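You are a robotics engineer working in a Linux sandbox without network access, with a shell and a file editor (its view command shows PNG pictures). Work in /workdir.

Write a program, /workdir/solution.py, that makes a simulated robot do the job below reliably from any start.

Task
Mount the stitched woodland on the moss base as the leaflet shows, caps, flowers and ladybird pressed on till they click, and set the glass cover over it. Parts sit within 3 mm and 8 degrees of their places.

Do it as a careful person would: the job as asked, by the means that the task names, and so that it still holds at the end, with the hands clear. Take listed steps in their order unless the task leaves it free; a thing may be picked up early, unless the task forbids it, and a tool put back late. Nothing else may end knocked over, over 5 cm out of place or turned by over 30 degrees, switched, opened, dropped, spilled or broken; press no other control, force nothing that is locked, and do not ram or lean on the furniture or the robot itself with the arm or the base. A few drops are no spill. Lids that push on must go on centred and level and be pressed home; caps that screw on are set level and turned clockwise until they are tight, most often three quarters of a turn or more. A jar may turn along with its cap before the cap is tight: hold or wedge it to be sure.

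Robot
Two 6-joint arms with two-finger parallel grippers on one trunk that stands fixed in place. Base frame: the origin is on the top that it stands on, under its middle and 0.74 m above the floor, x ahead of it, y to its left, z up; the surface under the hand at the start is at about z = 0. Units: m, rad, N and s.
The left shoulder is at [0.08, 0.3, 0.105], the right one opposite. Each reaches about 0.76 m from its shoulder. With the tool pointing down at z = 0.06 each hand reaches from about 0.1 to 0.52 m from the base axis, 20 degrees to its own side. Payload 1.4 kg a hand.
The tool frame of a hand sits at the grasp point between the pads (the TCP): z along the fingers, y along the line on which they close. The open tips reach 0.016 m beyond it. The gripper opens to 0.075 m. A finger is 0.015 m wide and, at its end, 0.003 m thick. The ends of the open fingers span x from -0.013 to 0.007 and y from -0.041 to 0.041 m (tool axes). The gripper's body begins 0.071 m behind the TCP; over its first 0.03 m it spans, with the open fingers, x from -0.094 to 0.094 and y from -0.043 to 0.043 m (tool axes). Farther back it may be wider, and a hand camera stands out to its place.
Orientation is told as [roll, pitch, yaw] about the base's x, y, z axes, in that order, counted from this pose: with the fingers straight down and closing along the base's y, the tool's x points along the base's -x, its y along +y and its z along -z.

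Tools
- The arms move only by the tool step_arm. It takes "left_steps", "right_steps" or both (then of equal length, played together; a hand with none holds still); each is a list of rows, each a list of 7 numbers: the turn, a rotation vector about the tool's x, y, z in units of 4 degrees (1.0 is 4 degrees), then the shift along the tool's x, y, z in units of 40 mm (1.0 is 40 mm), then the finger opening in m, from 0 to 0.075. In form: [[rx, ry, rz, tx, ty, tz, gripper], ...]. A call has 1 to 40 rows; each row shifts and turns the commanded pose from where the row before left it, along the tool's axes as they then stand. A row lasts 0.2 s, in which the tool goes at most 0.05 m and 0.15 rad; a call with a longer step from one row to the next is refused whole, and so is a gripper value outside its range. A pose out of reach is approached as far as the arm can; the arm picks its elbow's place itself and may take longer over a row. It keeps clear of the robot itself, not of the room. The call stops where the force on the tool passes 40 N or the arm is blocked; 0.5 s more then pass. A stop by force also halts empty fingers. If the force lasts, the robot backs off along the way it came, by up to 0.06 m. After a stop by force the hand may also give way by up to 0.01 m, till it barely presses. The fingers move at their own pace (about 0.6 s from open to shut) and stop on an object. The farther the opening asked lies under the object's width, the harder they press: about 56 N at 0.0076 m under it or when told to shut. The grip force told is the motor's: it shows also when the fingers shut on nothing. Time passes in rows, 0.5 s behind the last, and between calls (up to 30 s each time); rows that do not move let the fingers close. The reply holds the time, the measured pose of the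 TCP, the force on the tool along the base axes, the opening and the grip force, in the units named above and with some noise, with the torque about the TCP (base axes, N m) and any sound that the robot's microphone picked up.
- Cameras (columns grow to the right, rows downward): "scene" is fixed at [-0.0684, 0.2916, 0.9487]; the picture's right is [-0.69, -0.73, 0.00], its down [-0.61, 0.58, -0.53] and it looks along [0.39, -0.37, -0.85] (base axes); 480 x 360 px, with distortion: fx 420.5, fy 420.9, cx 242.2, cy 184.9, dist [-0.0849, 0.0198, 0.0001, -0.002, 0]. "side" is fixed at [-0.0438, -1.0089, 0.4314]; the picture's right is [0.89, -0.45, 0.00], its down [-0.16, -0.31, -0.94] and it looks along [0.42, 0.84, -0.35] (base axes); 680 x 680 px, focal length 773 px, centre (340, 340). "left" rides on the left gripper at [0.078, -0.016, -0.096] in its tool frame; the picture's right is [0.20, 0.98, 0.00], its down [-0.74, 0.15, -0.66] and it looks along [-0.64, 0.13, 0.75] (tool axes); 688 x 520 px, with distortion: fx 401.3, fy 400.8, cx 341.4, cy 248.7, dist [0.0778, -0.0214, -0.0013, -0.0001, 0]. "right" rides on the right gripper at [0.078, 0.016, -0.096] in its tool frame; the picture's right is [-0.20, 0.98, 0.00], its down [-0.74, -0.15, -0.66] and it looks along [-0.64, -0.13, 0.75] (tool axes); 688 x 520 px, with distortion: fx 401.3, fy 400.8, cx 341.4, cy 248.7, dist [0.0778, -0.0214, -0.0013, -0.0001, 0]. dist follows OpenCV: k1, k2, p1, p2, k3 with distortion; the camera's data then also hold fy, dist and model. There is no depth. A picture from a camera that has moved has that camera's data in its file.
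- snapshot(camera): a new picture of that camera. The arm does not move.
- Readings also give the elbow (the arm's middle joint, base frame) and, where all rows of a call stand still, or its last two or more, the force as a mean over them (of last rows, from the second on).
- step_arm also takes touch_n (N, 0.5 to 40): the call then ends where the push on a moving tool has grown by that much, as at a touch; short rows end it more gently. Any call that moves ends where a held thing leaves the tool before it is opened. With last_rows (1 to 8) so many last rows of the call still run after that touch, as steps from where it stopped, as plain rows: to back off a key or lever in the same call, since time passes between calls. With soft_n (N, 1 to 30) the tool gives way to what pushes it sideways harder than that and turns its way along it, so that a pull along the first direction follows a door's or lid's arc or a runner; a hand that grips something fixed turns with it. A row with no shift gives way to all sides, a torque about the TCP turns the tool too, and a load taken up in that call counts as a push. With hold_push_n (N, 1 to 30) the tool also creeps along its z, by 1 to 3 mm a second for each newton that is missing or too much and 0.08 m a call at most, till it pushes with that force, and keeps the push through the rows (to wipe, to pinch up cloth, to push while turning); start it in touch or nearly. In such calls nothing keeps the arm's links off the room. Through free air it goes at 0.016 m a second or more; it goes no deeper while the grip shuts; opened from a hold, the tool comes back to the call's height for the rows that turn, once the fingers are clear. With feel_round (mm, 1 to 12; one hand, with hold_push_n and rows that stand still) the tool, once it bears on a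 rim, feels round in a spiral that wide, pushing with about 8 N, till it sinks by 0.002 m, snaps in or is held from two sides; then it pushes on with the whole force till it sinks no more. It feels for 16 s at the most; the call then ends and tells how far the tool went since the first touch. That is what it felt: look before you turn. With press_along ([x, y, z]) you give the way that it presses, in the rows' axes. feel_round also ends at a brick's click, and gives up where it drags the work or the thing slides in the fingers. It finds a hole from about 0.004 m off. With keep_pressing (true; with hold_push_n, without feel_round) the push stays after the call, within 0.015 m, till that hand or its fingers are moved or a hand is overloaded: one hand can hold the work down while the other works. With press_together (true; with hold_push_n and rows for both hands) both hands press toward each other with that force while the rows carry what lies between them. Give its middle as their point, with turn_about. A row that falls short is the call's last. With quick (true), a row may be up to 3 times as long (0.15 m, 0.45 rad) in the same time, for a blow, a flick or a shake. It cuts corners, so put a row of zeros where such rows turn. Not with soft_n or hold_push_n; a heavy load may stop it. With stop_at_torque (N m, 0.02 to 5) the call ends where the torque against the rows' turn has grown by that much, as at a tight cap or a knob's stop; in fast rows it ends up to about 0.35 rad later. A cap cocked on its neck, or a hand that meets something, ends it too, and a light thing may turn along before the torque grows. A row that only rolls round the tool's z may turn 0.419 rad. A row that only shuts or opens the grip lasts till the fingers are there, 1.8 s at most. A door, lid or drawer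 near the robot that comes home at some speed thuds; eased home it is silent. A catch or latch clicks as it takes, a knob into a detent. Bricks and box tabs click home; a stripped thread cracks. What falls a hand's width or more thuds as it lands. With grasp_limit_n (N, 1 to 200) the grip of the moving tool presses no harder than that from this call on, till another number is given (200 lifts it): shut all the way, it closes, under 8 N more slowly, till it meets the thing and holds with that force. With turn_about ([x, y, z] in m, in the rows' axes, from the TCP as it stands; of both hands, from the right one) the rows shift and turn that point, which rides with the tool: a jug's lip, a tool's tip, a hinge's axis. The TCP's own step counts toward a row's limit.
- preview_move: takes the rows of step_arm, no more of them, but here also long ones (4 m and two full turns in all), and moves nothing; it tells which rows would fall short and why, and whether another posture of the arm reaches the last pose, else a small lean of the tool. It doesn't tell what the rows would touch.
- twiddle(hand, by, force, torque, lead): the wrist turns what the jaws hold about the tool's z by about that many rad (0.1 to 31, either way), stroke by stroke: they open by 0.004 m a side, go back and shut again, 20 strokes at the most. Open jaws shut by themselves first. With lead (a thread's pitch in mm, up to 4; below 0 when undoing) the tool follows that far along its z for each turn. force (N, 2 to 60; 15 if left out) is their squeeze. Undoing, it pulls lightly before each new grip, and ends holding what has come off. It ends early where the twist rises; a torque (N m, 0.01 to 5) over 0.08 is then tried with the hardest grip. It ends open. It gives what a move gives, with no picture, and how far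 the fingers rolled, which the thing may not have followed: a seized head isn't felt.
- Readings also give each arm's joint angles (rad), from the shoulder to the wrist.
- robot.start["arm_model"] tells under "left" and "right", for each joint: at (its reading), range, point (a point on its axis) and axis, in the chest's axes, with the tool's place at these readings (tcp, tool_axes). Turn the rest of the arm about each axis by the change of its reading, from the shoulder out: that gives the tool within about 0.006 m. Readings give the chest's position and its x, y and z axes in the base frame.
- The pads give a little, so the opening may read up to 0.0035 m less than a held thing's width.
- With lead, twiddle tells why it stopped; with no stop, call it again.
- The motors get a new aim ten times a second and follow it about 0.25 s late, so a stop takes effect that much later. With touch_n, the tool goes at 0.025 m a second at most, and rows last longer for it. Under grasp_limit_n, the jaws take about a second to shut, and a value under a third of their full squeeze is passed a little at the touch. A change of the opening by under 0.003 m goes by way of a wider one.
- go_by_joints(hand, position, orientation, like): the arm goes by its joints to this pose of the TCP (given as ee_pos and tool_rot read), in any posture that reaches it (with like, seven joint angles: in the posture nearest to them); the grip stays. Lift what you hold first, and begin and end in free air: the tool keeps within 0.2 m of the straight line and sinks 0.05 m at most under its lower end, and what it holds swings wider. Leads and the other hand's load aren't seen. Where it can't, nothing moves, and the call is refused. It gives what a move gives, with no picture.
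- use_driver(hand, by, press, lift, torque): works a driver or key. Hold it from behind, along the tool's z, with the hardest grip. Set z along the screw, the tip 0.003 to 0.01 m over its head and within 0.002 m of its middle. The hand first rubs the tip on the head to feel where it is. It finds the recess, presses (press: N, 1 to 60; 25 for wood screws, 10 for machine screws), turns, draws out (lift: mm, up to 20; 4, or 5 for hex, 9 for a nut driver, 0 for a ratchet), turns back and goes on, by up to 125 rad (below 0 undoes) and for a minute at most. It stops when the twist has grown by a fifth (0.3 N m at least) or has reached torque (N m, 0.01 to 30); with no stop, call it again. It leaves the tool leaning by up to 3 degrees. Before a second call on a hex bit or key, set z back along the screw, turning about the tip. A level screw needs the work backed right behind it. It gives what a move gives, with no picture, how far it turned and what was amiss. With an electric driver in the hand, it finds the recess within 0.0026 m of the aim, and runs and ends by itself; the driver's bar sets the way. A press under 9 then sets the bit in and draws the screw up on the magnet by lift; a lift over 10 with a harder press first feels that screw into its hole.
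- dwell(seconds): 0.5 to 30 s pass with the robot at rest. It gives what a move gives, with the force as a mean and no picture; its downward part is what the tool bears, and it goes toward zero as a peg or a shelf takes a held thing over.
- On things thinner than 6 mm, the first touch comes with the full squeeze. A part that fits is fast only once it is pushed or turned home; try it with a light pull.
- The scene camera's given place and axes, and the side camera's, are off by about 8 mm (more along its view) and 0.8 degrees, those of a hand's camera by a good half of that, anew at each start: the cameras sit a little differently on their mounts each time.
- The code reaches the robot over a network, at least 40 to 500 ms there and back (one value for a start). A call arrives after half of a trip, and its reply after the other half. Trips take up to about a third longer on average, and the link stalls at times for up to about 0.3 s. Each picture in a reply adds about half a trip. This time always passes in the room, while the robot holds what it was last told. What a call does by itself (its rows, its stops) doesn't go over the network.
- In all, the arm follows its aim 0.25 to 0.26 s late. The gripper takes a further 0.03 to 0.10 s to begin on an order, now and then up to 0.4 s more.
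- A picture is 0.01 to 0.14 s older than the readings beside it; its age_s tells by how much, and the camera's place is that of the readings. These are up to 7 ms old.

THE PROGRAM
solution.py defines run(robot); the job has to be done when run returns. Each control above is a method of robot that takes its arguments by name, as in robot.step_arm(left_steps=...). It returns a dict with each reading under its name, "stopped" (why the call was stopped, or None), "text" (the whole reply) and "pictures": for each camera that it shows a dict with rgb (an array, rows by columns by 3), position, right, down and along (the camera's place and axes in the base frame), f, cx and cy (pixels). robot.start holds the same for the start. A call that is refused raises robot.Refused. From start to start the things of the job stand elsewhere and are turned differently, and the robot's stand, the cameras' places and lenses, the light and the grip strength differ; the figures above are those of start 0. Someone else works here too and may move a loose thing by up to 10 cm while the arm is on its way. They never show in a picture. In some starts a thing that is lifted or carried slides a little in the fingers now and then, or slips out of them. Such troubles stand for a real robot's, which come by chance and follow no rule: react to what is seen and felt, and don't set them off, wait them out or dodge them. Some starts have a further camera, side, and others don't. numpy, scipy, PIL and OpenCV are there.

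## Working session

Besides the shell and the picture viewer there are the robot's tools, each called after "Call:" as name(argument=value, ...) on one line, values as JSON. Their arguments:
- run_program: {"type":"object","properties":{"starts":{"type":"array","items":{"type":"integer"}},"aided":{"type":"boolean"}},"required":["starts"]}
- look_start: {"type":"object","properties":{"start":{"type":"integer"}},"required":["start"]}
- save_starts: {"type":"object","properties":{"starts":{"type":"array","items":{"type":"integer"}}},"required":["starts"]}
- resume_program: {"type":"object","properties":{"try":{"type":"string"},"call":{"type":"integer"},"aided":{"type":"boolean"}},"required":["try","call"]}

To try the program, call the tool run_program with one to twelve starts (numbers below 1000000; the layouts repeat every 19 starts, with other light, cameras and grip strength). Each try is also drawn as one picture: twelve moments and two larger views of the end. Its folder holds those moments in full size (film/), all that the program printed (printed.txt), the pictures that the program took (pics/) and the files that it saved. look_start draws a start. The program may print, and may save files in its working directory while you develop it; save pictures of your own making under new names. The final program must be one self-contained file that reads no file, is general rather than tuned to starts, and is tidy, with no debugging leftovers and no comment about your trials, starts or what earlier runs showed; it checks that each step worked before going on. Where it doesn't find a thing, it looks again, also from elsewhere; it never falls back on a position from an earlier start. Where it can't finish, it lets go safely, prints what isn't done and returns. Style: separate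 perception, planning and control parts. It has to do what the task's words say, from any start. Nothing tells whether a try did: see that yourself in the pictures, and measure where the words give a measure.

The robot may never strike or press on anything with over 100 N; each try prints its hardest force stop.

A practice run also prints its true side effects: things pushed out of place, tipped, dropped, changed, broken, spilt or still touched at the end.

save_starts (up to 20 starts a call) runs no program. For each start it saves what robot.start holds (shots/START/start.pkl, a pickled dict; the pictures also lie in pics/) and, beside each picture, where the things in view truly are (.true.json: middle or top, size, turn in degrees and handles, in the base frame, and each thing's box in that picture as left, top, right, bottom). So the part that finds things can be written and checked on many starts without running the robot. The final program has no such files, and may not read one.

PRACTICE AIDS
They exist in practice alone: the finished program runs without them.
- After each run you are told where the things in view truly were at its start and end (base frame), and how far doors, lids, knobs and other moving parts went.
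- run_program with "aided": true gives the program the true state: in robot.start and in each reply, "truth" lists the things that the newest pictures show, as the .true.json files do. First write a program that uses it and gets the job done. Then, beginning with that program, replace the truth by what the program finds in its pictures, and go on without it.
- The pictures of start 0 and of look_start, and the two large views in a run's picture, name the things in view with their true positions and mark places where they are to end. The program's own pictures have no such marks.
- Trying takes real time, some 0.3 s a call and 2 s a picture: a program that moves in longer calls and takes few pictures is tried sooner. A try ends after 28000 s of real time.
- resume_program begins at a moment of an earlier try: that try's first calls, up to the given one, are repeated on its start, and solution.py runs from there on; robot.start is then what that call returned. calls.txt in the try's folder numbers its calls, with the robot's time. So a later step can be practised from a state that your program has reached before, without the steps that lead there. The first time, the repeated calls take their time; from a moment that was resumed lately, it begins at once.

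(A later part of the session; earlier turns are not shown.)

```bash
cd /workdir && cat src/80_skills.py src/90_job.py
```

```text
# =============================================================================================
# Control: handling the parts
# =============================================================================================

HOVER = 4 * MM                       # how far over its seat's mouth a part is lined up
LIGHT_PUSH, FIRM_PUSH = 13, 25       # N

# Where a part is offered to its seat in successive tries: towards the camera, and across.
OFFERS = MM * np.array([[0, 0], [0, 0], [0, 0], [-1.8, 0], [1.8, 0], [0, 1.8], [0, -1.8]])


class Handler:
    """Picks parts up, passes them on and puts them down."""

    def __init__(self, scene, arms, watcher, rng):
        self.scene, self.arms, self.watcher, self.rng = scene, arms, watcher, rng

    def move_in(self, arm, part, grip, tool):
        """Moves the open fingers round a resting part; returns the tool pose at which to shut.

        Beside a low part the tips feel for the ground, which tells the part's height best.
        """
        hand, tips = arm.hand, finger_corners(arm.fingers)
        ground = apply(part.pose, part.shape.corners)[:, 2].min()
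        over = apply(tool, tips)[:, 2].min() - ground
        way = [tool @ grip.retreat @ shift(4 * MM * Z), tool]
        if over > 8 * MM or self.scene.is_engaged(part):
            arm.glide(*way)
            return tool
        arm.glide(*way, shift(-Z * (over + 7 * MM)) @ tool)
        higher = apply(hand.tool, tips)[:, 2].min() + 0.5 * MM - ground
        if higher > 7 * MM:
            arm.glide(tool @ grip.retreat)
            raise Lost(f"the {arm.name} hand came down on something by the {part.name}", part)
        return shift(Z * higher) @ tool

    def close_on(self, arm, part, grip, tool, shortfall=0.0):
        """Shuts the fingers at the tool pose and checks what they hold."""
        hand = arm.hand
        arm.settle(tool, PADS, 1.4 * MM)
        x, _, z = apply(inverse(hand.tool) @ tool, PADS) - PADS
        arm.set_fingers(0)
        if not -4.2 * MM < hand.opening - grip.width < 5 * MM:
            arm.set_fingers(max(grip.width, hand.opening) + 0.012)
            arm.glide(tool @ grip.retreat)
            raise Lost(f"the {arm.name} hand did not get hold of the {part.name}", part)
        hand.load, hand.grip = part, grip
        hand.hold = shift([x, 0, z + shortfall]) @ inverse(grip.pose)

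    def let_go(self, arm, opening):
        """Opens the fingers and draws them back from the part."""
        hand, part = arm.hand, arm.hand.load
        arm.relax()
        arm.set_fingers(opening)
        part.pose, hand.load = hand.tool @ hand.hold, None
        arm.glide(hand.tool @ hand.grip.retreat, pace=8 * MM)

    def pick(self, arm, part, grip, reach):
        """Takes hold of the part and lifts it, unless it is already partly in its seat."""
        hand, cover = arm.hand, self.scene.part("cover")
        before = part.pose
        if not cover.mounted and cover.pose is not None \
                and norm(reach.tool[:2, 3] - cover.pose[:2, 3]) < COVER_RADIUS + 0.15:
            self.watcher.check_on(cover)
        arm.set_fingers(reach.opening)
        self.arms.go(arm, hand.kinematics.motors(reach.tool @ grip.retreat))
        if part is not cover:
            self.watcher.confirm(part, arm.look())
        tool = self.move_in(arm, part, grip, part.pose @ inverse(before) @ reach.tool)
        self.close_on(arm, part, grip, tool, reach.shortfall)
        if not self.scene.is_engaged(part):
            arm.glide(shift(lift_of(part.shape)) @ hand.tool, pace=8 * MM)
            part.pose = hand.tool @ hand.hold
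            if part is not cover:
                self.watcher.measure_load(hand, [arm.look()])

    def reach_for(self, hand, pose):
        """How the hand can leave its load, as it holds it, at the pose."""
        grip = replace(hand.grip, pose=inverse(hand.hold))
        reach = plan_reaches(self.scene, hand, hand.load, pose, [grip])[0]
        if reach.tool is None:
            raise NoWay(f"no room for the {hand.name} hand to put the {hand.load.name} down")
        return reach

    def carry_over(self, arm, reach):
        hand = arm.hand
        self.arms.go(arm, hand.kinematics.motors(shift(lift_of(hand.load.shape)) @ reach.tool))

    def lower(self, arm, reach):
        """Leaves the load on the table, and looks how it has come to lie."""
        hand, part = arm.hand, arm.hand.load
        self.carry_over(arm, reach)
        arm.glide(shift(6 * MM * Z) @ reach.tool, shift(-4 * MM * Z) @ reach.tool)
        self.let_go(arm, reach.opening)
        part.pose = shift(-Z * apply(part.pose, part.shape.corners)[:, 2].min()) @ part.pose
        if part.shape.kind == "cover":
            self.watcher.check_on(part)
        else:
            self.watcher.confirm(part, arm.look())

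    def set_down(self, arm, spot):
        self.lower(arm, self.reach_for(arm.hand, spot))

    def put_away(self, arm):
        """Sets the load down wherever, and in whichever way, that can be done."""
        hand, part = arm.hand, arm.hand.load
        for rest in part.shape.rests:
            for spot in free_spots(self.scene, part, rest, [hand], self.rng)[:15]:
                with suppress(NoWay):
                    return self.set_down(arm, spot)
        self.lower(arm, plan_release(self.scene, hand, self.rng))
        raise Lost(f"the {part.name} had to be left to topple", part)

    def hand_over(self, giver, grips):
        taker, part = giver.partner, giver.hand.load
        for grip in grips:
            meeting = plan_meeting(self.scene, giver.hand, giver.hand.hold @ grip.pose, self.rng)
            if meeting is not None:
                break
        else:
            raise Trouble(f"the hands cannot meet at the {part.name}")
        self.arms.go(giver, meeting)
        taker.set_fingers(grip.width + 0.016)
        planned = giver.hand.tool @ giver.hand.hold @ grip.pose
        self.arms.travel(taker, taker.hand.kinematics.motors(planned @ grip.retreat))
        view = taker.look()
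        self.watcher.measure_load(giver.hand, [giver.look(), view])
        if norm(turn_vector(inverse(planned) @ part.pose @ grip.pose)) > 10 * DEG:
            raise Trouble(f"the {part.name} has swung round in the {giver.name} hand")
        view.doubt = 0.1
        tool = fit_pose(part.shape, [view], part.pose, OFFERED) @ grip.pose
        taker.glide(tool @ grip.retreat @ shift(4 * MM * Z), tool)
        self.close_on(taker, part, grip, tool)
        self.let_go(giver, giver.hand.opening + 9 * MM)
        self.watcher.measure_load(taker.hand, [taker.look(), giver.look()])


class Fitter:
    """Puts the part that a hand holds in its seat."""

    def __init__(self, scene, arms, watcher, handler):
        self.scene, self.arms, self.watcher, self.handler = scene, arms, watcher, handler

    def tool_for(self, hand, height):
        """The tool pose that puts the load upright at the height over its seat."""
        goal = hand.load.shape.nearest_alike(self.scene.seat(hand.load), hand.tool @ hand.hold)
        return goal @ shift(Z * height) @ inverse(hand.hold)

    def offset(self, hand):
        """Where the load's foot is in the frame of its seat."""
        return (inverse(self.scene.seat(hand.load)) @ hand.tool @ hand.hold)[:3, 3]

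    def line_up(self, arm, offer):
        """Brings the load's foot to where a dip takes it into the mouth of its seat."""
        hand = arm.hand
        for _ in range(4):
            self.watcher.measure_load(hand, [self.watcher.watch_base(arm)])
            foot, across = hand.hold[:3, 3], hand.tool[:3, 1]
            slope = arm.dip_slope(foot) / arm.dip_slope(foot)[2]
            tool = (shift(HOVER * slope + offer @ [np.cross(Z, across), across])
                    @ self.tool_for(hand, entry_of(hand.load.shape)))
            if norm(apply(tool - hand.tool, foot)) < 5 * MM \
                    and norm(turn_vector(inverse(tool) @ hand.tool)) < 3 * DEG:
                break
            arm.glide(tool)
        arm.settle(tool, foot, 0.45 * MM, np.eye(3) - 0.9 * np.outer(slope, Z))

    def learn_from_touch(self, hand):
        """Corrects the hold, along the line of sight, by where the load has met the seat's rim."""
        sight = hand.hold[:3, 3] - hand.kinematics.mount[:3, 3]
        too_high = np.clip(self.offset(hand)[2] - entry_of(hand.load.shape), -6 * MM, 6 * MM)
        hand.hold = shift(-sight * too_high / (hand.tool[2, :3] @ sight)) @ hand.hold

    def try_seat(self, arm, offer):
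        """Offers the load to its seat once and presses it home if it enters; True if it did."""
        hand, shape = arm.hand, arm.hand.load.shape
        self.line_up(arm, offer)
        foot, entry, arm.clicked = hand.hold[:3, 3], entry_of(shape), False
        arm.dip(foot, self.offset(hand)[2] - entry + 9 * MM)
        arm.press(LIGHT_PUSH, 2)
        self.watcher.watch_base(arm)
        if not shape.has_peg or self.offset(hand)[2] < entry / 2:
            arm.press(FIRM_PUSH, 1)
            if shape.has_peg or arm.clicked:
                return True
            self.watcher.watch_base(arm)
        self.learn_from_touch(hand)
        arm.relax()
        arm.dip(foot, -HOVER - 2 * MM)
        return False

    def mount(self, arm):
        hand, part = arm.hand, arm.hand.load
        reach = self.handler.reach_for(hand, self.scene.seat(part))
        if self.scene.is_engaged(part):
            arm.press(FIRM_PUSH, 3)
        else:
            self.handler.carry_over(arm, reach)
            if not any(self.try_seat(arm, offer) for offer in OFFERS):
                arm.glide(self.tool_for(hand, lift_of(part.shape)[2]))
                raise Slipped(f"the {part.name} did not go home")
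        self.handler.let_go(arm, reach.opening)
        part.pose = part.shape.nearest_alike(self.scene.seat(part), part.pose)
        part.mounted = True
        self.watcher.check_seated(part, self.watcher.watch_base(arm))

    def post(self, observer):
        """Sends an arm to where it sees the base and the space over it."""
        lines, middle = [], self.scene.base[:3, 3]
        observer.set_fingers(0)
        for elevation in (0.75, 0.9, 0.6, 0.9):
            if self.arms.aim_camera(observer, middle + [0 * Z, 0.08 * Z], liking_for(elevation, lines),
                                    (0.3, 0.7), self.scene.parts, 0.06):
                lines.append(observer.hand.tool[:3, 3] - middle)
                with suppress(BaseMoved):
                    return self.watcher.watch_base(observer)
        raise BaseMoved("the moss base does not show under the cover")

    def centre_cover(self, arm, tolerance):
        """Brings the cover level and over its seat, at the height where it hangs."""
        hand = arm.hand
        for _ in range(4):
            self.watcher.measure_cover(hand, arm.partner.look())
            level = self.tool_for(hand, self.offset(hand)[2])
            crooked = norm(turn_vector(inverse(level) @ hand.tool)) > 2 * DEG
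            if norm(self.offset(hand)[:2]) < tolerance and not crooked:
                return
            if crooked or norm(self.offset(hand)[:2]) > 5 * MM:
                arm.glide(level)
            arm.settle(level, hand.hold[:3, 3], 0.7 * MM, np.diag([1, 1, 0.1]))

    def set_cover(self, arm):
        """Lowers the cover in stages, watched by the other hand's camera."""
        hand, cover = arm.hand, arm.hand.load
        reach = self.handler.reach_for(hand, self.scene.seat(cover))
        self.handler.carry_over(arm, reach)
        self.post(arm.partner)
        for height in (0.075, 0.028, 0.009):
            self.centre_cover(arm, 1.5 * MM + 0.02 * height)
            arm.glide(self.tool_for(hand, height))
        for tries_left in (3, 2, 1, 0):
            self.centre_cover(arm, 1.2 * MM)
            arm.glide(self.tool_for(hand, 0), pace=3 * MM, force=-Z * (cover.shape.weight + 2))
            self.watcher.measure_cover(hand, arm.partner.look())
            if norm(self.offset(hand)) < 2.2 * MM or not tries_left:
                break
            arm.glide(shift(0.01 * Z) @ hand.tool)
        self.handler.let_go(arm, reach.opening)
        self.watcher.check_seated(cover, arm.partner.look())


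# =============================================================================================
# The job
# =============================================================================================

LEAFLET_STEPS = (("acorn", "snail"), ("stalk",), ("fern", "stem"), ("cap", "flower"),
                 ("ladybird",), ("cover",))
TRIES_AT_A_TIME, MOST_FAILURES = 3, 12


class Job:
    def __init__(self, robot):
        self.scene, self.rng = Scene(), np.random.default_rng(0)
        self.arms = Arms(robot, self.scene, self.rng)
        self.watcher = Watcher(self.scene, self.arms)
        self.handler = Handler(self.scene, self.arms, self.watcher, self.rng)
        self.fitter = Fitter(self.scene, self.arms, self.watcher, self.handler)
        self.handled = None

    def follow(self, part, route):
        """Does the next stage of the route."""
        arm = self.arms.of[route.hand]
        if route.pick:
            self.handler.pick(arm, part, route.grip, route.pick)
        elif route.takers:
            self.handler.hand_over(arm, route.takers)
        elif route.spot is not None:
            self.handler.set_down(arm, route.spot)
        elif part.shape.kind == "cover":
            self.fitter.set_cover(arm)
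        else:
            self.fitter.mount(arm)

    def clear_way(self, part):
        """Puts aside a loose part that keeps the hands from this one."""
        loose = sorted((other for other in self.scene.resting()
                        if other is not part and not other.mounted),
                       key=lambda other: ball_gaps(placed(other.pose, other.shape.balls),
                                                   np.r_[part.middle, 0][None]).min())[:4]
        for blockers in [[other] for other in loose] + [loose[:2], loose]:
            if RoutePlanner(self.scene, part, self.rng, blockers).plan().hand:
                for blocker in blockers:
                    route = RoutePlanner(self.scene, blocker, self.rng).plan_aside(part.middle)
                    if route.hand:
                        self.handled = blocker
                        self.follow(blocker, route)
                        return self.follow(blocker, replace(route, pick=None))
        raise Trouble(f"no hand can bring the {part.name} to its place")

    def advance(self, part):
        """Brings the part one stage nearer to its seat."""
        self.handled = part
        route = RoutePlanner(self.scene, part, self.rng).plan()
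        if route.hand:
            self.follow(part, route)
        elif part in self.scene.resting():
            self.clear_way(part)
        else:
            raise Slipped(f"the {part.name} cannot be mounted as it is held")

    def recover(self, trouble):
        """Finds out how things stand after the trouble, and frees a hand that holds badly."""
        part, lost = self.handled, isinstance(trouble, Lost)
        for arm in self.arms:
            if arm.hand.load:
                part.pose = arm.hand.tool @ arm.hand.hold
                arm.send([arm.aim] * 4)
                if arm.hand.opening < 1.5 * MM:
                    arm.hand.load, lost = None, True
                elif isinstance(trouble, Slipped):
                    self.handler.put_away(arm)
        if isinstance(trouble, BaseMoved):
            self.withdraw()
            self.watcher.seek_base()
        if lost and part in self.scene.resting():
            self.watcher.seek([part], [], part.middle * [1, 1, 0])
            part.mounted = part.pose is not None and self.scene.is_seated(part)

    def withdraw(self):
        for arm in self.arms:
            with suppress(Trouble):
                self.arms.park(arm)

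    def work_on(self, part):
        """Tries a few times to mount the part, and ends with empty hands if it can."""
        limit, trouble = min(part.failures + TRIES_AT_A_TIME, MOST_FAILURES), None
        for _ in range(30):
            holders = [arm for arm in self.arms if arm.hand.load]
            try:
                if trouble and part.failures < limit + TRIES_AT_A_TIME:
                    self.recover(trouble)
                elif holders and (part.failures >= limit or holders[0].hand.load is not part):
                    self.handler.put_away(holders[0])
                elif part.mounted or part.pose is None or part.failures >= limit:
                    return
                else:
                    self.advance(part)
                trouble = None
            except Trouble as raised:
                print(f"Setback: {raised}.")
                part.failures, trouble = part.failures + 1, raised

    def is_due(self, part):
        """Whether the part is still to be mounted and all that must go before it is."""
        if part.shape.kind == "cover":
            return all(other.mounted != (other is part) for other in self.scene.parts)
        bearer = self.scene.bearer(part)
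        return not part.mounted and (bearer is None or bearer.mounted)

    def assemble(self):
        """Goes through the leaflet's steps, coming back to parts that gave trouble."""
        parts = []
        for kinds in LEAFLET_STEPS:
            parts += [part for part in self.scene.parts if part.shape.kind in kinds]
            for part in filter(self.is_due, parts * 3):
                self.work_on(part)


def run(robot):
    job = Job(robot)
    try:
        job.watcher.survey()
        job.assemble()
    except Trouble as trouble:
        print(f"Giving up: {trouble}.")
    job.withdraw()
    missing = [part.name for part in job.scene.parts if not part.mounted]
    print(f"Not done: {', '.join(missing)}." if missing else "The woodland is mounted and covered.")
```

```bash
cd /workdir && cat src/00_head.py src/10_geometry.py src/20_arm_model.py src/30_kit.py
```

```text
"""Mounts the stitched woodland on its moss base and sets the glass cover over it.

The file is in six parts: geometry, models of the robot and the kit, perception, planning,
control, and the job itself.  Lengths are in metres, angles in radians, poses are 4x4 matrices.
"""
import base64
import io
import itertools
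import zlib
from contextlib import suppress
from dataclasses import dataclass, replace
from functools import cached_property, lru_cache

import cv2
import numpy as np
from numpy.lib.stride_tricks import sliding_window_view
from scipy.ndimage import distance_transform_edt
from scipy.sparse.csgraph import dijkstra
from scipy.spatial import ConvexHull
from scipy.spatial.distance import cdist

# =============================================================================================
# Geometry
# =============================================================================================

MM = 1e-3
DEG = np.pi / 180
X, Y, Z = np.eye(3)
norm = np.linalg.norm


def unit(v):
    return v / np.maximum(norm(v, axis=-1, keepdims=True), 1e-12)


def wrap(angle):
    return (angle + np.pi) % (2 * np.pi) - np.pi


def shift(v):
    """Pure translation(s)."""
    v = np.asarray(v, float)
    pose = np.tile(np.eye(4), v.shape[:-1] + (1, 1))
    pose[..., :3, 3] = v
    return pose


def _axis_turn(i, j, angle):
    angle = np.asarray(angle, float)
    pose = np.tile(np.eye(4), angle.shape + (1, 1))
    pose[..., i, i] = pose[..., j, j] = np.cos(angle)
    pose[..., j, i] = np.sin(angle)
    pose[..., i, j] = -pose[..., j, i]
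    return pose


def turn_x(angle):
    return _axis_turn(1, 2, angle)


def turn_y(angle):
    return _axis_turn(2, 0, angle)


def turn_z(angle):
    return _axis_turn(0, 1, angle)


def turn(vector):
    """Pure rotation from a rotation vector."""
    pose = np.eye(4)
    pose[:3, :3] = cv2.Rodrigues(np.array(vector, float))[0]
    return pose


def turn_vector(pose):
    return cv2.Rodrigues(np.ascontiguousarray(pose[:3, :3]))[0].ravel()


def turn_onto(a, b):
    """The shortest rotation that takes direction a to direction b."""
    axis = np.cross(a, b)
    angle = np.arctan2(norm(axis), a @ b)
    if norm(axis) < 1e-9:
        axis = np.cross(a, X if abs(a[0]) < 0.9 else Y)
    return turn(unit(axis) * angle)


def angle_between(a, b):
    return np.arccos(np.clip(np.sum(unit(a) * unit(b), -1), -1, 1))


def inverse(pose):
    out = np.zeros_like(pose)
    out[..., :3, :3] = np.swapaxes(pose[..., :3, :3], -1, -2)
    out[..., :3, 3:] = -out[..., :3, :3] @ pose[..., :3, 3:]
    out[..., 3, 3] = 1
    return out


def apply(pose, points):
    """Transforms a point or an (n, 3) array of points by a pose or a batch of poses."""
    points = np.asarray(points)
    if points.ndim == 1:
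        return pose[..., :3, :3] @ points + pose[..., :3, 3]
    return points @ np.swapaxes(pose[..., :3, :3], -1, -2) + pose[..., None, :3, 3]


def about(point, rotation):
    """A rotation whose axis passes through the point."""
    return shift(point) @ rotation @ shift(-np.asarray(point, float))


def heading(pose):
    return np.arctan2(pose[..., 1, 0], pose[..., 0, 0])


def least_squares(residuals, start, rounds=8, step=1e-4):
    """Damped Gauss-Newton with numeric derivatives, for unknowns scaled to about one."""
    x = np.array(start, float)
    r = residuals(x)
    for _ in range(rounds):
        slope = np.stack([(residuals(x + d) - r) / step for d in np.eye(len(x)) * step], 1)
        move = -np.linalg.solve(slope.T @ slope + 1e-9 * np.eye(len(x)), slope.T @ r)
        for share in (1.0, 0.3, 0.1):
            trial = residuals(x + share * move)
            if trial @ trial < r @ r:
                break
        else:
            break
        gain = r @ r - trial @ trial
        x, r = x + share * move, trial
        if gain < 1e-3:
            break
    return x


def soften(residual, scale):
    """Reshapes residuals so that their squares follow a Cauchy loss, which discounts outliers."""
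    return np.sign(residual) * scale * np.sqrt(np.log1p((residual / scale) ** 2))


# =============================================================================================
# Models: the arms
# =============================================================================================

SIDES = {"left": 1, "right": -1}
UPPER_ARM, FOREARM, WRIST_LINK = 0.264, np.array([0.245, 0.0, 0.060]), 0.074
SHOULDER_OFFSET = 0.02
WRIST_TO_TOOL = turn_y(np.pi / 2) @ shift([0.044, 0.0, 0.1664])
TOOL_DOWN = turn_y(np.pi)
FULL_OPENING = 0.075
PADS = 0.011 * Z                     # where the fingers hold a part, in the tool's frame

# Joints, alike for both arms: swivel, shoulder, elbow, wrist pitch, wrist yaw, roll.
JOINT_LOW = np.array([-2.58, -1.535, 0.035, -1.535, -1.535, -2.059])
JOINT_HIGH = np.array([2.58, 2.059, 3.054, 1.535, 1.535, 2.059])

CAMERA_MOUNT = {1: shift([0.0783, -0.01625, -0.09625]) @ turn([-0.5993, -0.4881, 1.3047]),
                -1: shift([0.0783, 0.01625, -0.09625]) @ turn([-0.5150, -0.6328, 1.6903])}


def swivel_point(side):
    return np.array([0.06, 0.3 * side, 0.105])


def link_frames(side, q):
    """Frames of upper arm, forearm, wrist link and tool for joint angles q (may be a batch)."""
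    q = np.moveaxis(np.asarray(q, float), -1, 0)
    upper = shift(swivel_point(side)) @ turn_z(q[0]) @ shift(X * SHOULDER_OFFSET) @ turn_y(q[1])
    fore = upper @ shift(Z * UPPER_ARM) @ turn_y(q[2] - np.pi / 2)
    wrist = fore @ shift(FOREARM) @ turn_y(q[3])
    tool = wrist @ shift(X * WRIST_LINK) @ turn_z(q[4]) @ turn_x(q[5]) @ WRIST_TO_TOOL
    return upper, fore, wrist, tool


def forward(side, q):
    return link_frames(side, q)[3]


def backward(side, tool):
    """Elbow-up joint angles for tool pose(s); NaN where the arm is too short."""
    flange = tool @ inverse(WRIST_TO_TOOL)
    w = flange[..., :3, 3] - swivel_point(side)
    swivel = np.arctan2(w[..., 1], w[..., 0])
    local = turn_z(-swivel) @ flange
    yaw = np.arcsin(np.clip(local[..., 1, 0], -1, 1))
    pitch = np.arctan2(-local[..., 2, 0], local[..., 0, 0])
    rest = turn_z(-yaw) @ turn_y(-pitch) @ local
    roll = np.arctan2(rest[..., 2, 1], rest[..., 1, 1])
    out = np.hypot(w[..., 0], w[..., 1]) - SHOULDER_OFFSET - WRIST_LINK * np.cos(pitch)
    up = w[..., 2] + WRIST_LINK * np.sin(pitch)
    fore = norm(FOREARM)
    cosine = (out ** 2 + up ** 2 - UPPER_ARM ** 2 - fore ** 2) / (2 * UPPER_ARM * fore)
    bend = np.arccos(np.where(abs(cosine) < 1, cosine, np.nan))
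    shoulder = np.arctan2(out, up) - np.arctan2(fore * np.sin(bend),
                                                UPPER_ARM + fore * np.cos(bend))
    elbow = bend + np.arctan2(FOREARM[2], FOREARM[0])
    return np.stack([swivel, shoulder, elbow, pitch - shoulder - elbow + np.pi / 2, yaw, roll], -1)


def gravity_torques(q):
    """Torque of the arm's own weight about each joint, in N m."""
    upper, fore, wrist, tool = link_frames(1, q)
    centre = apply(wrist, X * WRIST_LINK)
    weights = [(13.7, apply(upper, Z * UPPER_ARM / 2)), (9.8, apply(fore, FOREARM / 2)),
               (4.6, apply(wrist, [0.0555, 0, 0.05])), (10.8, apply(tool, [-0.0376, 0, -0.1187]))]
    hinges = [(frame[..., :3, 3], frame[..., :3, 1]) for frame in (upper, fore, wrist)]
    hinges.append((centre, wrist[..., :3, 2]))
    torques = np.zeros(np.shape(q))
    for j, (point, axis) in enumerate(hinges):
        moment = sum(weight * (place - point) for weight, place in weights[j:])
        torques[..., j + 1] = axis[..., 1] * moment[..., 0] - axis[..., 0] * moment[..., 1]
    return torques


class Kinematics:
    """Where a hand and its camera truly are, given the motors' angles.

    The errors are joint offsets, sag under gravity, a shift and lean of the whole arm, and the
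    camera's seat on its mount.  They are given in units of their expected spread.
    """

    USUAL = MM * np.r_[[0] * 6,  1.1, 2, 6, 13,  0, 0, -4,  0, -17.5,  0, 0, -1,  0, 0, 0]
    SPREAD = MM * np.r_[15, 10, 40, 35, 30, 45,  0.6, 4, 5, 5,  3, 3, 2,  3, 4,  4, 3, 4,  4, 4, 4]

    def __init__(self, side, errors=None):
        self.side = side
        self.errors = np.zeros(len(self.SPREAD)) if errors is None else errors
        e = self.USUAL + self.errors * self.SPREAD
        self.offsets = e[:6]
        self.sag = np.r_[0, e[6:10], 0]
        self.stand = shift(e[10:13]) @ about(swivel_point(side), turn([e[13], e[14], 0]))
        self.mount = shift(e[15:18]) @ CAMERA_MOUNT[side] @ turn(e[18:21])

    def frames(self, q, torques=None):
        torques = gravity_torques(q) if torques is None else torques
        angles = q + self.offsets + self.sag * torques
        return [self.stand @ frame for frame in link_frames(self.side, angles)]

    def tool(self, q, torques=None):
        return self.frames(q, torques)[3]

    def motors(self, tool):
        """Motor angles that bring the tool to the pose(s); NaN where it is out of reach."""
        angles = backward(self.side, inverse(self.stand) @ tool) - self.offsets
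        q = angles - self.sag * gravity_torques(angles)
        return angles - self.sag * gravity_torques(q)

    def jacobian(self, q, point):
        """How a point given in the tool's frame moves with each joint."""
        places = apply(self.tool(q + np.eye(7, 6) * 1e-5), point)
        return (places[:6] - places[6]).T / 1e-5


def joint_room(q):
    """How far the joints are from their ends and from singular postures; negative if beyond."""
    wrist = apply(link_frames(1, q)[2], X * WRIST_LINK) - swivel_point(1)
    outward = wrist[..., 0] * np.cos(q[..., 0]) + wrist[..., 1] * np.sin(q[..., 0])
    room = np.minimum(q - JOINT_LOW, JOINT_HIGH - q).min(-1)
    return np.nan_to_num(np.minimum(room, np.minimum(q[..., 2] - 0.5, 4 * outward - 0.2)), nan=-1.0)


# The robot's bulk, as balls (x, y, z, radius).  A finger's y counts from its gripping face.
FINGER_BALLS = MM * np.array([
    [5, 1.6, 14.5, 1.7], [-2, 1.6, 14.5, 1.7], [4, 2.5, 7, 2.7], [-2, 2.5, 7, 2.7],
    [-8, 2.5, 7, 2.7], [3, 3.5, -2, 3.7], [-6, 3.5, -2, 3.7], [-15, 3.5, -2, 3.7],
    [2, 4.5, -13, 5], [-11, 4.5, -13, 5], [-24, 4.5, -13, 5], [0, 7, -26, 7.5], [-16, 7, -26, 7.5],
    [-33, 7, -26, 7.5], [-3, 11, -42, 11], [-24, 11, -42, 11], [-46, 11, -42, 11],
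    [-4, 15, -60, 15], [-32, 15, -60, 15], [-60, 15, -54, 15], [-86, 15, -60, 15]])
PALM_BALLS = MM * np.array(
    [[x, y, -78, 18] for x in (-8, -44, -82) for y in (-33, -11, 11, 33)]
    + [[-44, 0, z, 35] for z in (-105, -135, -166, -195)]
    + [[x, 0, -119, 13] for x in (0, 20, 40, 60)])
LINK_BALLS = (np.array([[0, 0, z, 0.05] for z in np.linspace(0.12, UPPER_ARM, 4)]),
              np.array([[x, 0, FOREARM[2], 0.046] for x in np.linspace(0.03, FOREARM[0], 6)]),
              np.array([[0.03, 0, 0.035, 0.04], [0.065, 0, 0.075, 0.048], [0.07, 0, 0.1, 0.04]]))


def finger_corners(opening):
    return np.array([[x, side * (opening / 2 + y), 16 * MM]
                     for x in (-3.5 * MM, 6.5 * MM) for y in (0, 3 * MM) for side in (1, -1)])


def hand_balls(side, opening):
    finger = FINGER_BALLS + [0, opening / 2, 0, 0]
    camera = [0.086, -0.016 * side, -0.107, 0.024]
    return np.vstack([finger, finger * [1, -1, 1, 1], PALM_BALLS, camera])


def placed(pose, balls):
    """Balls moved by a pose or by a batch of poses."""
    centres = apply(pose, balls[:, :3])
    return np.concatenate([centres, np.broadcast_to(balls[:, 3:], centres.shape[:-1] + (1,))], -1)


def ball_gaps(balls, others):
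    """For each of the balls, its gap to the nearest of the others."""
    squares = (np.sum(balls[..., :3] ** 2, -1)[..., None] + np.sum(others[:, :3] ** 2, -1)
               - 2 * balls[..., :3] @ others[:, :3].T)
    return (np.sqrt(np.maximum(squares, 0)) - others[:, 3]).min(-1) - balls[..., 3]


def self_gap(side, q):
    """The gap between a hand and its own upper arm."""
    upper, _, _, tool = link_frames(side, q)
    balls = hand_balls(side, FULL_OPENING / 2)
    x, y, z = np.moveaxis(apply(inverse(upper) @ tool, balls[:, :3]), -1, 0)
    distance = np.sqrt(x ** 2 + y ** 2 + (z - np.clip(z, 0, UPPER_ARM)) ** 2)
    return (distance - 0.05 - balls[:, 3]).min(-1)


# =============================================================================================
# Models: the kit
# =============================================================================================

# The base's frame lies on the moss, x to the right and y to the back as seen from its name plate.
BASE_HEIGHT, PLINTH_HEIGHT, HOLDER_HEIGHT = 0.034, 0.018, 0.018
BASE_RADIUS, MOSS_RADIUS, COVER_RADIUS = 0.106, 0.089, 0.094
SOCKETS = MM * np.array([[-47.9, 7.8, 0], [-53.4, -41.9, 0], [2.5, 32.1, 0], [-20.8, -20.7, 0],
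                         [19.9, -19.3, 0], [61.4, -2.1, 0], [44.0, -52.9, 0], [-42.8, 51.5, 0],
                         [46.6, 44.5, 0], [-8.0, -59.3, 0]])
FIRST_SLOT = 7
HOLDER_SIZE = np.array([0.226, 0.270])
PEG_LENGTH = 12 * MM

MATERIALS = ("other", "table", "holder", "base", "robot", "knob", "brass", "wood", "stalk", "stem",
             "collar", "dark frond", "light frond", "nut", "husk", "shell", "snail", "red", "brown",
             "yellow", "ladybird", "calyx", "white", "blue")
MATERIAL = {name: index for index, name in enumerate(MATERIALS)}
OTHER, TABLE, HOLDER, BASE, ROBOT = range(5)


def lathe(material, *profile):
    """A convex, round piece from (radius, z) pairs in mm."""
    angles = np.arange(24) * np.pi / 12
    return MATERIAL[material], MM * np.array([[r * np.cos(a), r * np.sin(a), z]
                                              for r, z in profile for a in angles])


def slab(material, *corners):
    """A convex piece from (x, y, z) corners in mm, mirrored in y."""
    return MATERIAL[material], MM * np.array([[x, s * y, z] for x, y, z in corners for s in (1, -1)])


def block(material, *corners):
    """A convex piece from (x, y, z) corners in mm, mirrored in x and y."""
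    return slab(material, *[(s * x, y, z) for x, y, z in corners for s in (1, -1)])


def dome(material, radius, wall, height):
    return lathe(material, (radius, 0), *[(radius * np.cos(a), wall + (height - wall) * np.sin(a))
                                          for a in np.linspace(0, np.pi / 2, 7)])


@dataclass(eq=False)
class Shape:
    """A stack of convex pieces (material, corners); its frame is at its foot, with z up."""
    kind: str
    pieces: list

    @cached_property
    def corners(self):
        return np.vstack([corners for _, corners in self.pieces])

    @cached_property
    def height(self):
        return self.corners[:, 2].max()

    @property
    def middle(self):
        return Z * self.height / 2

    @property
    def has_peg(self):
        return self.pieces[0][0] == MATERIAL["wood"]

    @property
    def is_round(self):
        return self.kind not in ("fern", "snail")

    @property
    def weight(self):
        """In N, as far as the arms feel it."""
        return 4.2 if self.kind == "cover" else 0.0

    @cached_property
    def without_peg(self):
        return Shape(self.kind, self.pieces[self.has_peg:])

    @cached_property
    def rests(self):
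        """The ways in which the shape can rest on level ground, the upright one first."""
        tilts = {"fern": [0, 93], "snail": [0, 90, -90], "acorn": [0, 92], "stalk": [0, 93],
                 "stem": [0, 90], "cover": [0], "flower": [0, 66, 170]}.get(self.kind, [0, 90, 180])
        turns = turn_x(np.array(tilts) * DEG)
        return shift(-Z * apply(turns, self.corners)[..., 2:].min(1)) @ turns

    def spins(self, loose=False):
        """The turns about its own axis that leave the shape as it is.

        With loose, also those that closing fingers undo.
        """
        if self.is_round:
            return turn_z(np.arange(24) * np.pi / 12)
        slack = np.array([0, -7, 7, -14, 14] if loose else [0]) * DEG
        return turn_z(np.r_[slack, slack + np.pi] if self.kind == "fern" else slack)

    def nearest_alike(self, seat, pose):
        """Of the poses in which the shape looks as it does at the seat, the nearest to the pose."""
        if self.is_round:
            upright = turn_onto(pose[:3, 2], seat[:3, 2]) @ pose
            return seat @ turn_z(heading(inverse(seat) @ upright))
        return max(seat @ self.spins(), key=lambda alike: alike[:3, 0] @ pose[:3, 0])

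    @cached_property
    def hulls(self):
        return [ConvexHull(corners) for _, corners in self.pieces]

    def gaps(self, balls):
        """How far at least each ball, given in the shape's frame, is from the shape."""
        return np.min([(balls[:, :3] @ hull.equations[:, :3].T + hull.equations[:, 3]).max(1)
                       for hull in self.hulls], 0) - balls[:, 3]

    @cached_property
    def balls(self):
        """A few balls that together fill the shape and stand out from it only a little."""
        balls = []
        for (_, corners), hull in zip(self.pieces, self.hulls):
            pitch = max(1.5 * MM, (hull.volume / 900) ** (1 / 3))
            axes = [np.linspace(low, high, 2 * int((high - low) / pitch / 2) + 3)
                    for low, high in zip(corners.min(0), corners.max(0))]
            points = np.vstack([np.stack(np.meshgrid(*axes), -1).reshape(-1, 3), corners])
            depth = -(points @ hull.equations[:, :3].T + hull.equations[:, 3]).max(1)
            points, radii = points[depth > -1e-6], depth[depth > -1e-6] + 0.6 * pitch
            covers = cdist(points, points) < radii[:, None] + 0.6 * pitch
            while covers.size:
                best = covers.sum(1).argmax()
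                balls.append([*points[best], radii[best]])
                covers = covers[:, ~covers[best]]
        return np.array(balls)


ROUND_PEG = lathe("wood", (3, 0), (4, 1), (4, 12))
FLAT_PEG = block("wood", (6.2, 1.8, 0), (7, 2.5, 0.8), (7, 2.5, 12))


def stud(height):
    return lathe("wood", (3, height - 7), (3, height - 1), (2.1, height))


def stalk_shape(height):
    return Shape("stalk", [ROUND_PEG, lathe("stalk", (8.3, 12), (8.5, 14), (8.2, 17), (6.7, 25)),
                           lathe("stalk", (6.7, 25), (6.5, height - 7)), stud(height)])


def stem_shape(height):
    return Shape("stem", [ROUND_PEG, lathe("stem", (7, 12), (7, 15), (4.9, 18)),
                          lathe("stem", (4.9, 18), (4.9, height - 11)),
                          lathe("stem", (4.9, height - 11), (6.6, height - 8.7), (6.6, height - 7)),
                          stud(height)])


def fern_shape(frond, height):
    return Shape("fern", [
        FLAT_PEG,
        block("collar", (8.2, 4.2, 12), (10, 4.4, 13.7), (8.4, 6, 13.7), (10, 4.4, 22.6),
              (8.4, 6, 22.6), (8.2, 4.2, 24.3)),
        block(frond, (2.5, 2, 24.3), (8, 2.5, 31), (15, 0.5, 35), (2.5, 2.3, height - 6),
              (1, 1, height))])


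def acorn_shape():
    return Shape("acorn", [ROUND_PEG, lathe("husk", (6.2, 12), (9.7, 17), (9.7, 24)),
                           lathe("nut", (8.4, 24), (8.4, 32), (6.3, 38.8), (1.2, 42))])


def snail_shape():
    return Shape("snail", [
        FLAT_PEG,
        slab("snail", (-20, 0.5, 14), (-14, 2, 12), (-13, 4.5, 14.7), (-10, 2, 18), (0, 4, 12),
             (0, 7, 15.3), (4, 3, 19), (14, 3, 12), (14, 5.6, 15.3), (15, 2.5, 18), (20, 1.5, 15.3)),
        slab("shell", (-11.7, 3.5, 26), (-10.8, 3.5, 30), (-8, 3.5, 33.7), (-3.5, 3.3, 35.8),
             (2, 3.3, 34.8), (5.8, 3.3, 31.3), (7.3, 3.3, 27.5), (-1, 3.3, 20), (-4.5, 3.5, 19),
             (-8.5, 3.5, 19.8), (-11, 3.5, 22.3), (-7, 6.7, 23), (-7, 6.7, 29), (0, 6.7, 31),
             (3, 6.7, 27))])


def cap_shape(colour, radius, height, *more):
    return Shape("cap", [dome(colour, radius, 8, height), *more])


def flower_shape(colour):
    return Shape("flower", [lathe("calyx", (8.7, 0), (12, 10.5)),
                            lathe(colour, (12, 10.5), (14.3, 12.5), (11, 14.5), (3.5, 17))])


def ladybird_shape():
    return Shape("ladybird", [lathe("ladybird", (9, 0), (9, 7.5), (7.6, 10.3), (4.5, 12.6),
                                    (0, 13.3))])


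def cover_shape():
    return Shape("cover", [dome("other", 95, 90, 148),
                           lathe("knob", (9, 156), (13.5, 160), (13.5, 177), (8, 181))])


@dataclass(eq=False)
class Part:
    name: str
    shape: Shape
    seat: object = None              # a socket's index, or the name of the part it is pressed on
    pose: np.ndarray = None
    mounted: bool = False
    failures: int = 0

    @property
    def middle(self):
        return apply(self.pose, self.shape.middle)


def make_kit():
    """The parts in the order of the leaflet."""
    return [Part("inner acorn", acorn_shape(), 3), Part("outer acorn", acorn_shape(), 6),
            Part("snail", snail_shape(), 9),
            Part("short stalk", stalk_shape(45), 4), Part("medium stalk", stalk_shape(65), 0),
            Part("tall stalk", stalk_shape(87), 2),
            Part("tall fern", fern_shape("dark frond", 99), 7),
            Part("short fern", fern_shape("light frond", 81), 8),
            Part("short stem", stem_shape(53), 1), Part("tall stem", stem_shape(79), 5),
            Part("yellow cap", cap_shape("yellow", 17, 17.5), "short stalk"),
            Part("white flower", flower_shape("white"), "short stem"),
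            Part("brown cap", cap_shape("brown", 21, 20), "medium stalk"),
            Part("blue flower", flower_shape("blue"), "tall stem"),
            Part("red cap", cap_shape("red", 26, 23, lathe("brass", (2.2, 23), (2.2, 26.2), (1.4, 27))),
                 "tall stalk"),
            Part("ladybird", ladybird_shape(), "red cap"),
            Part("cover", cover_shape())]
```

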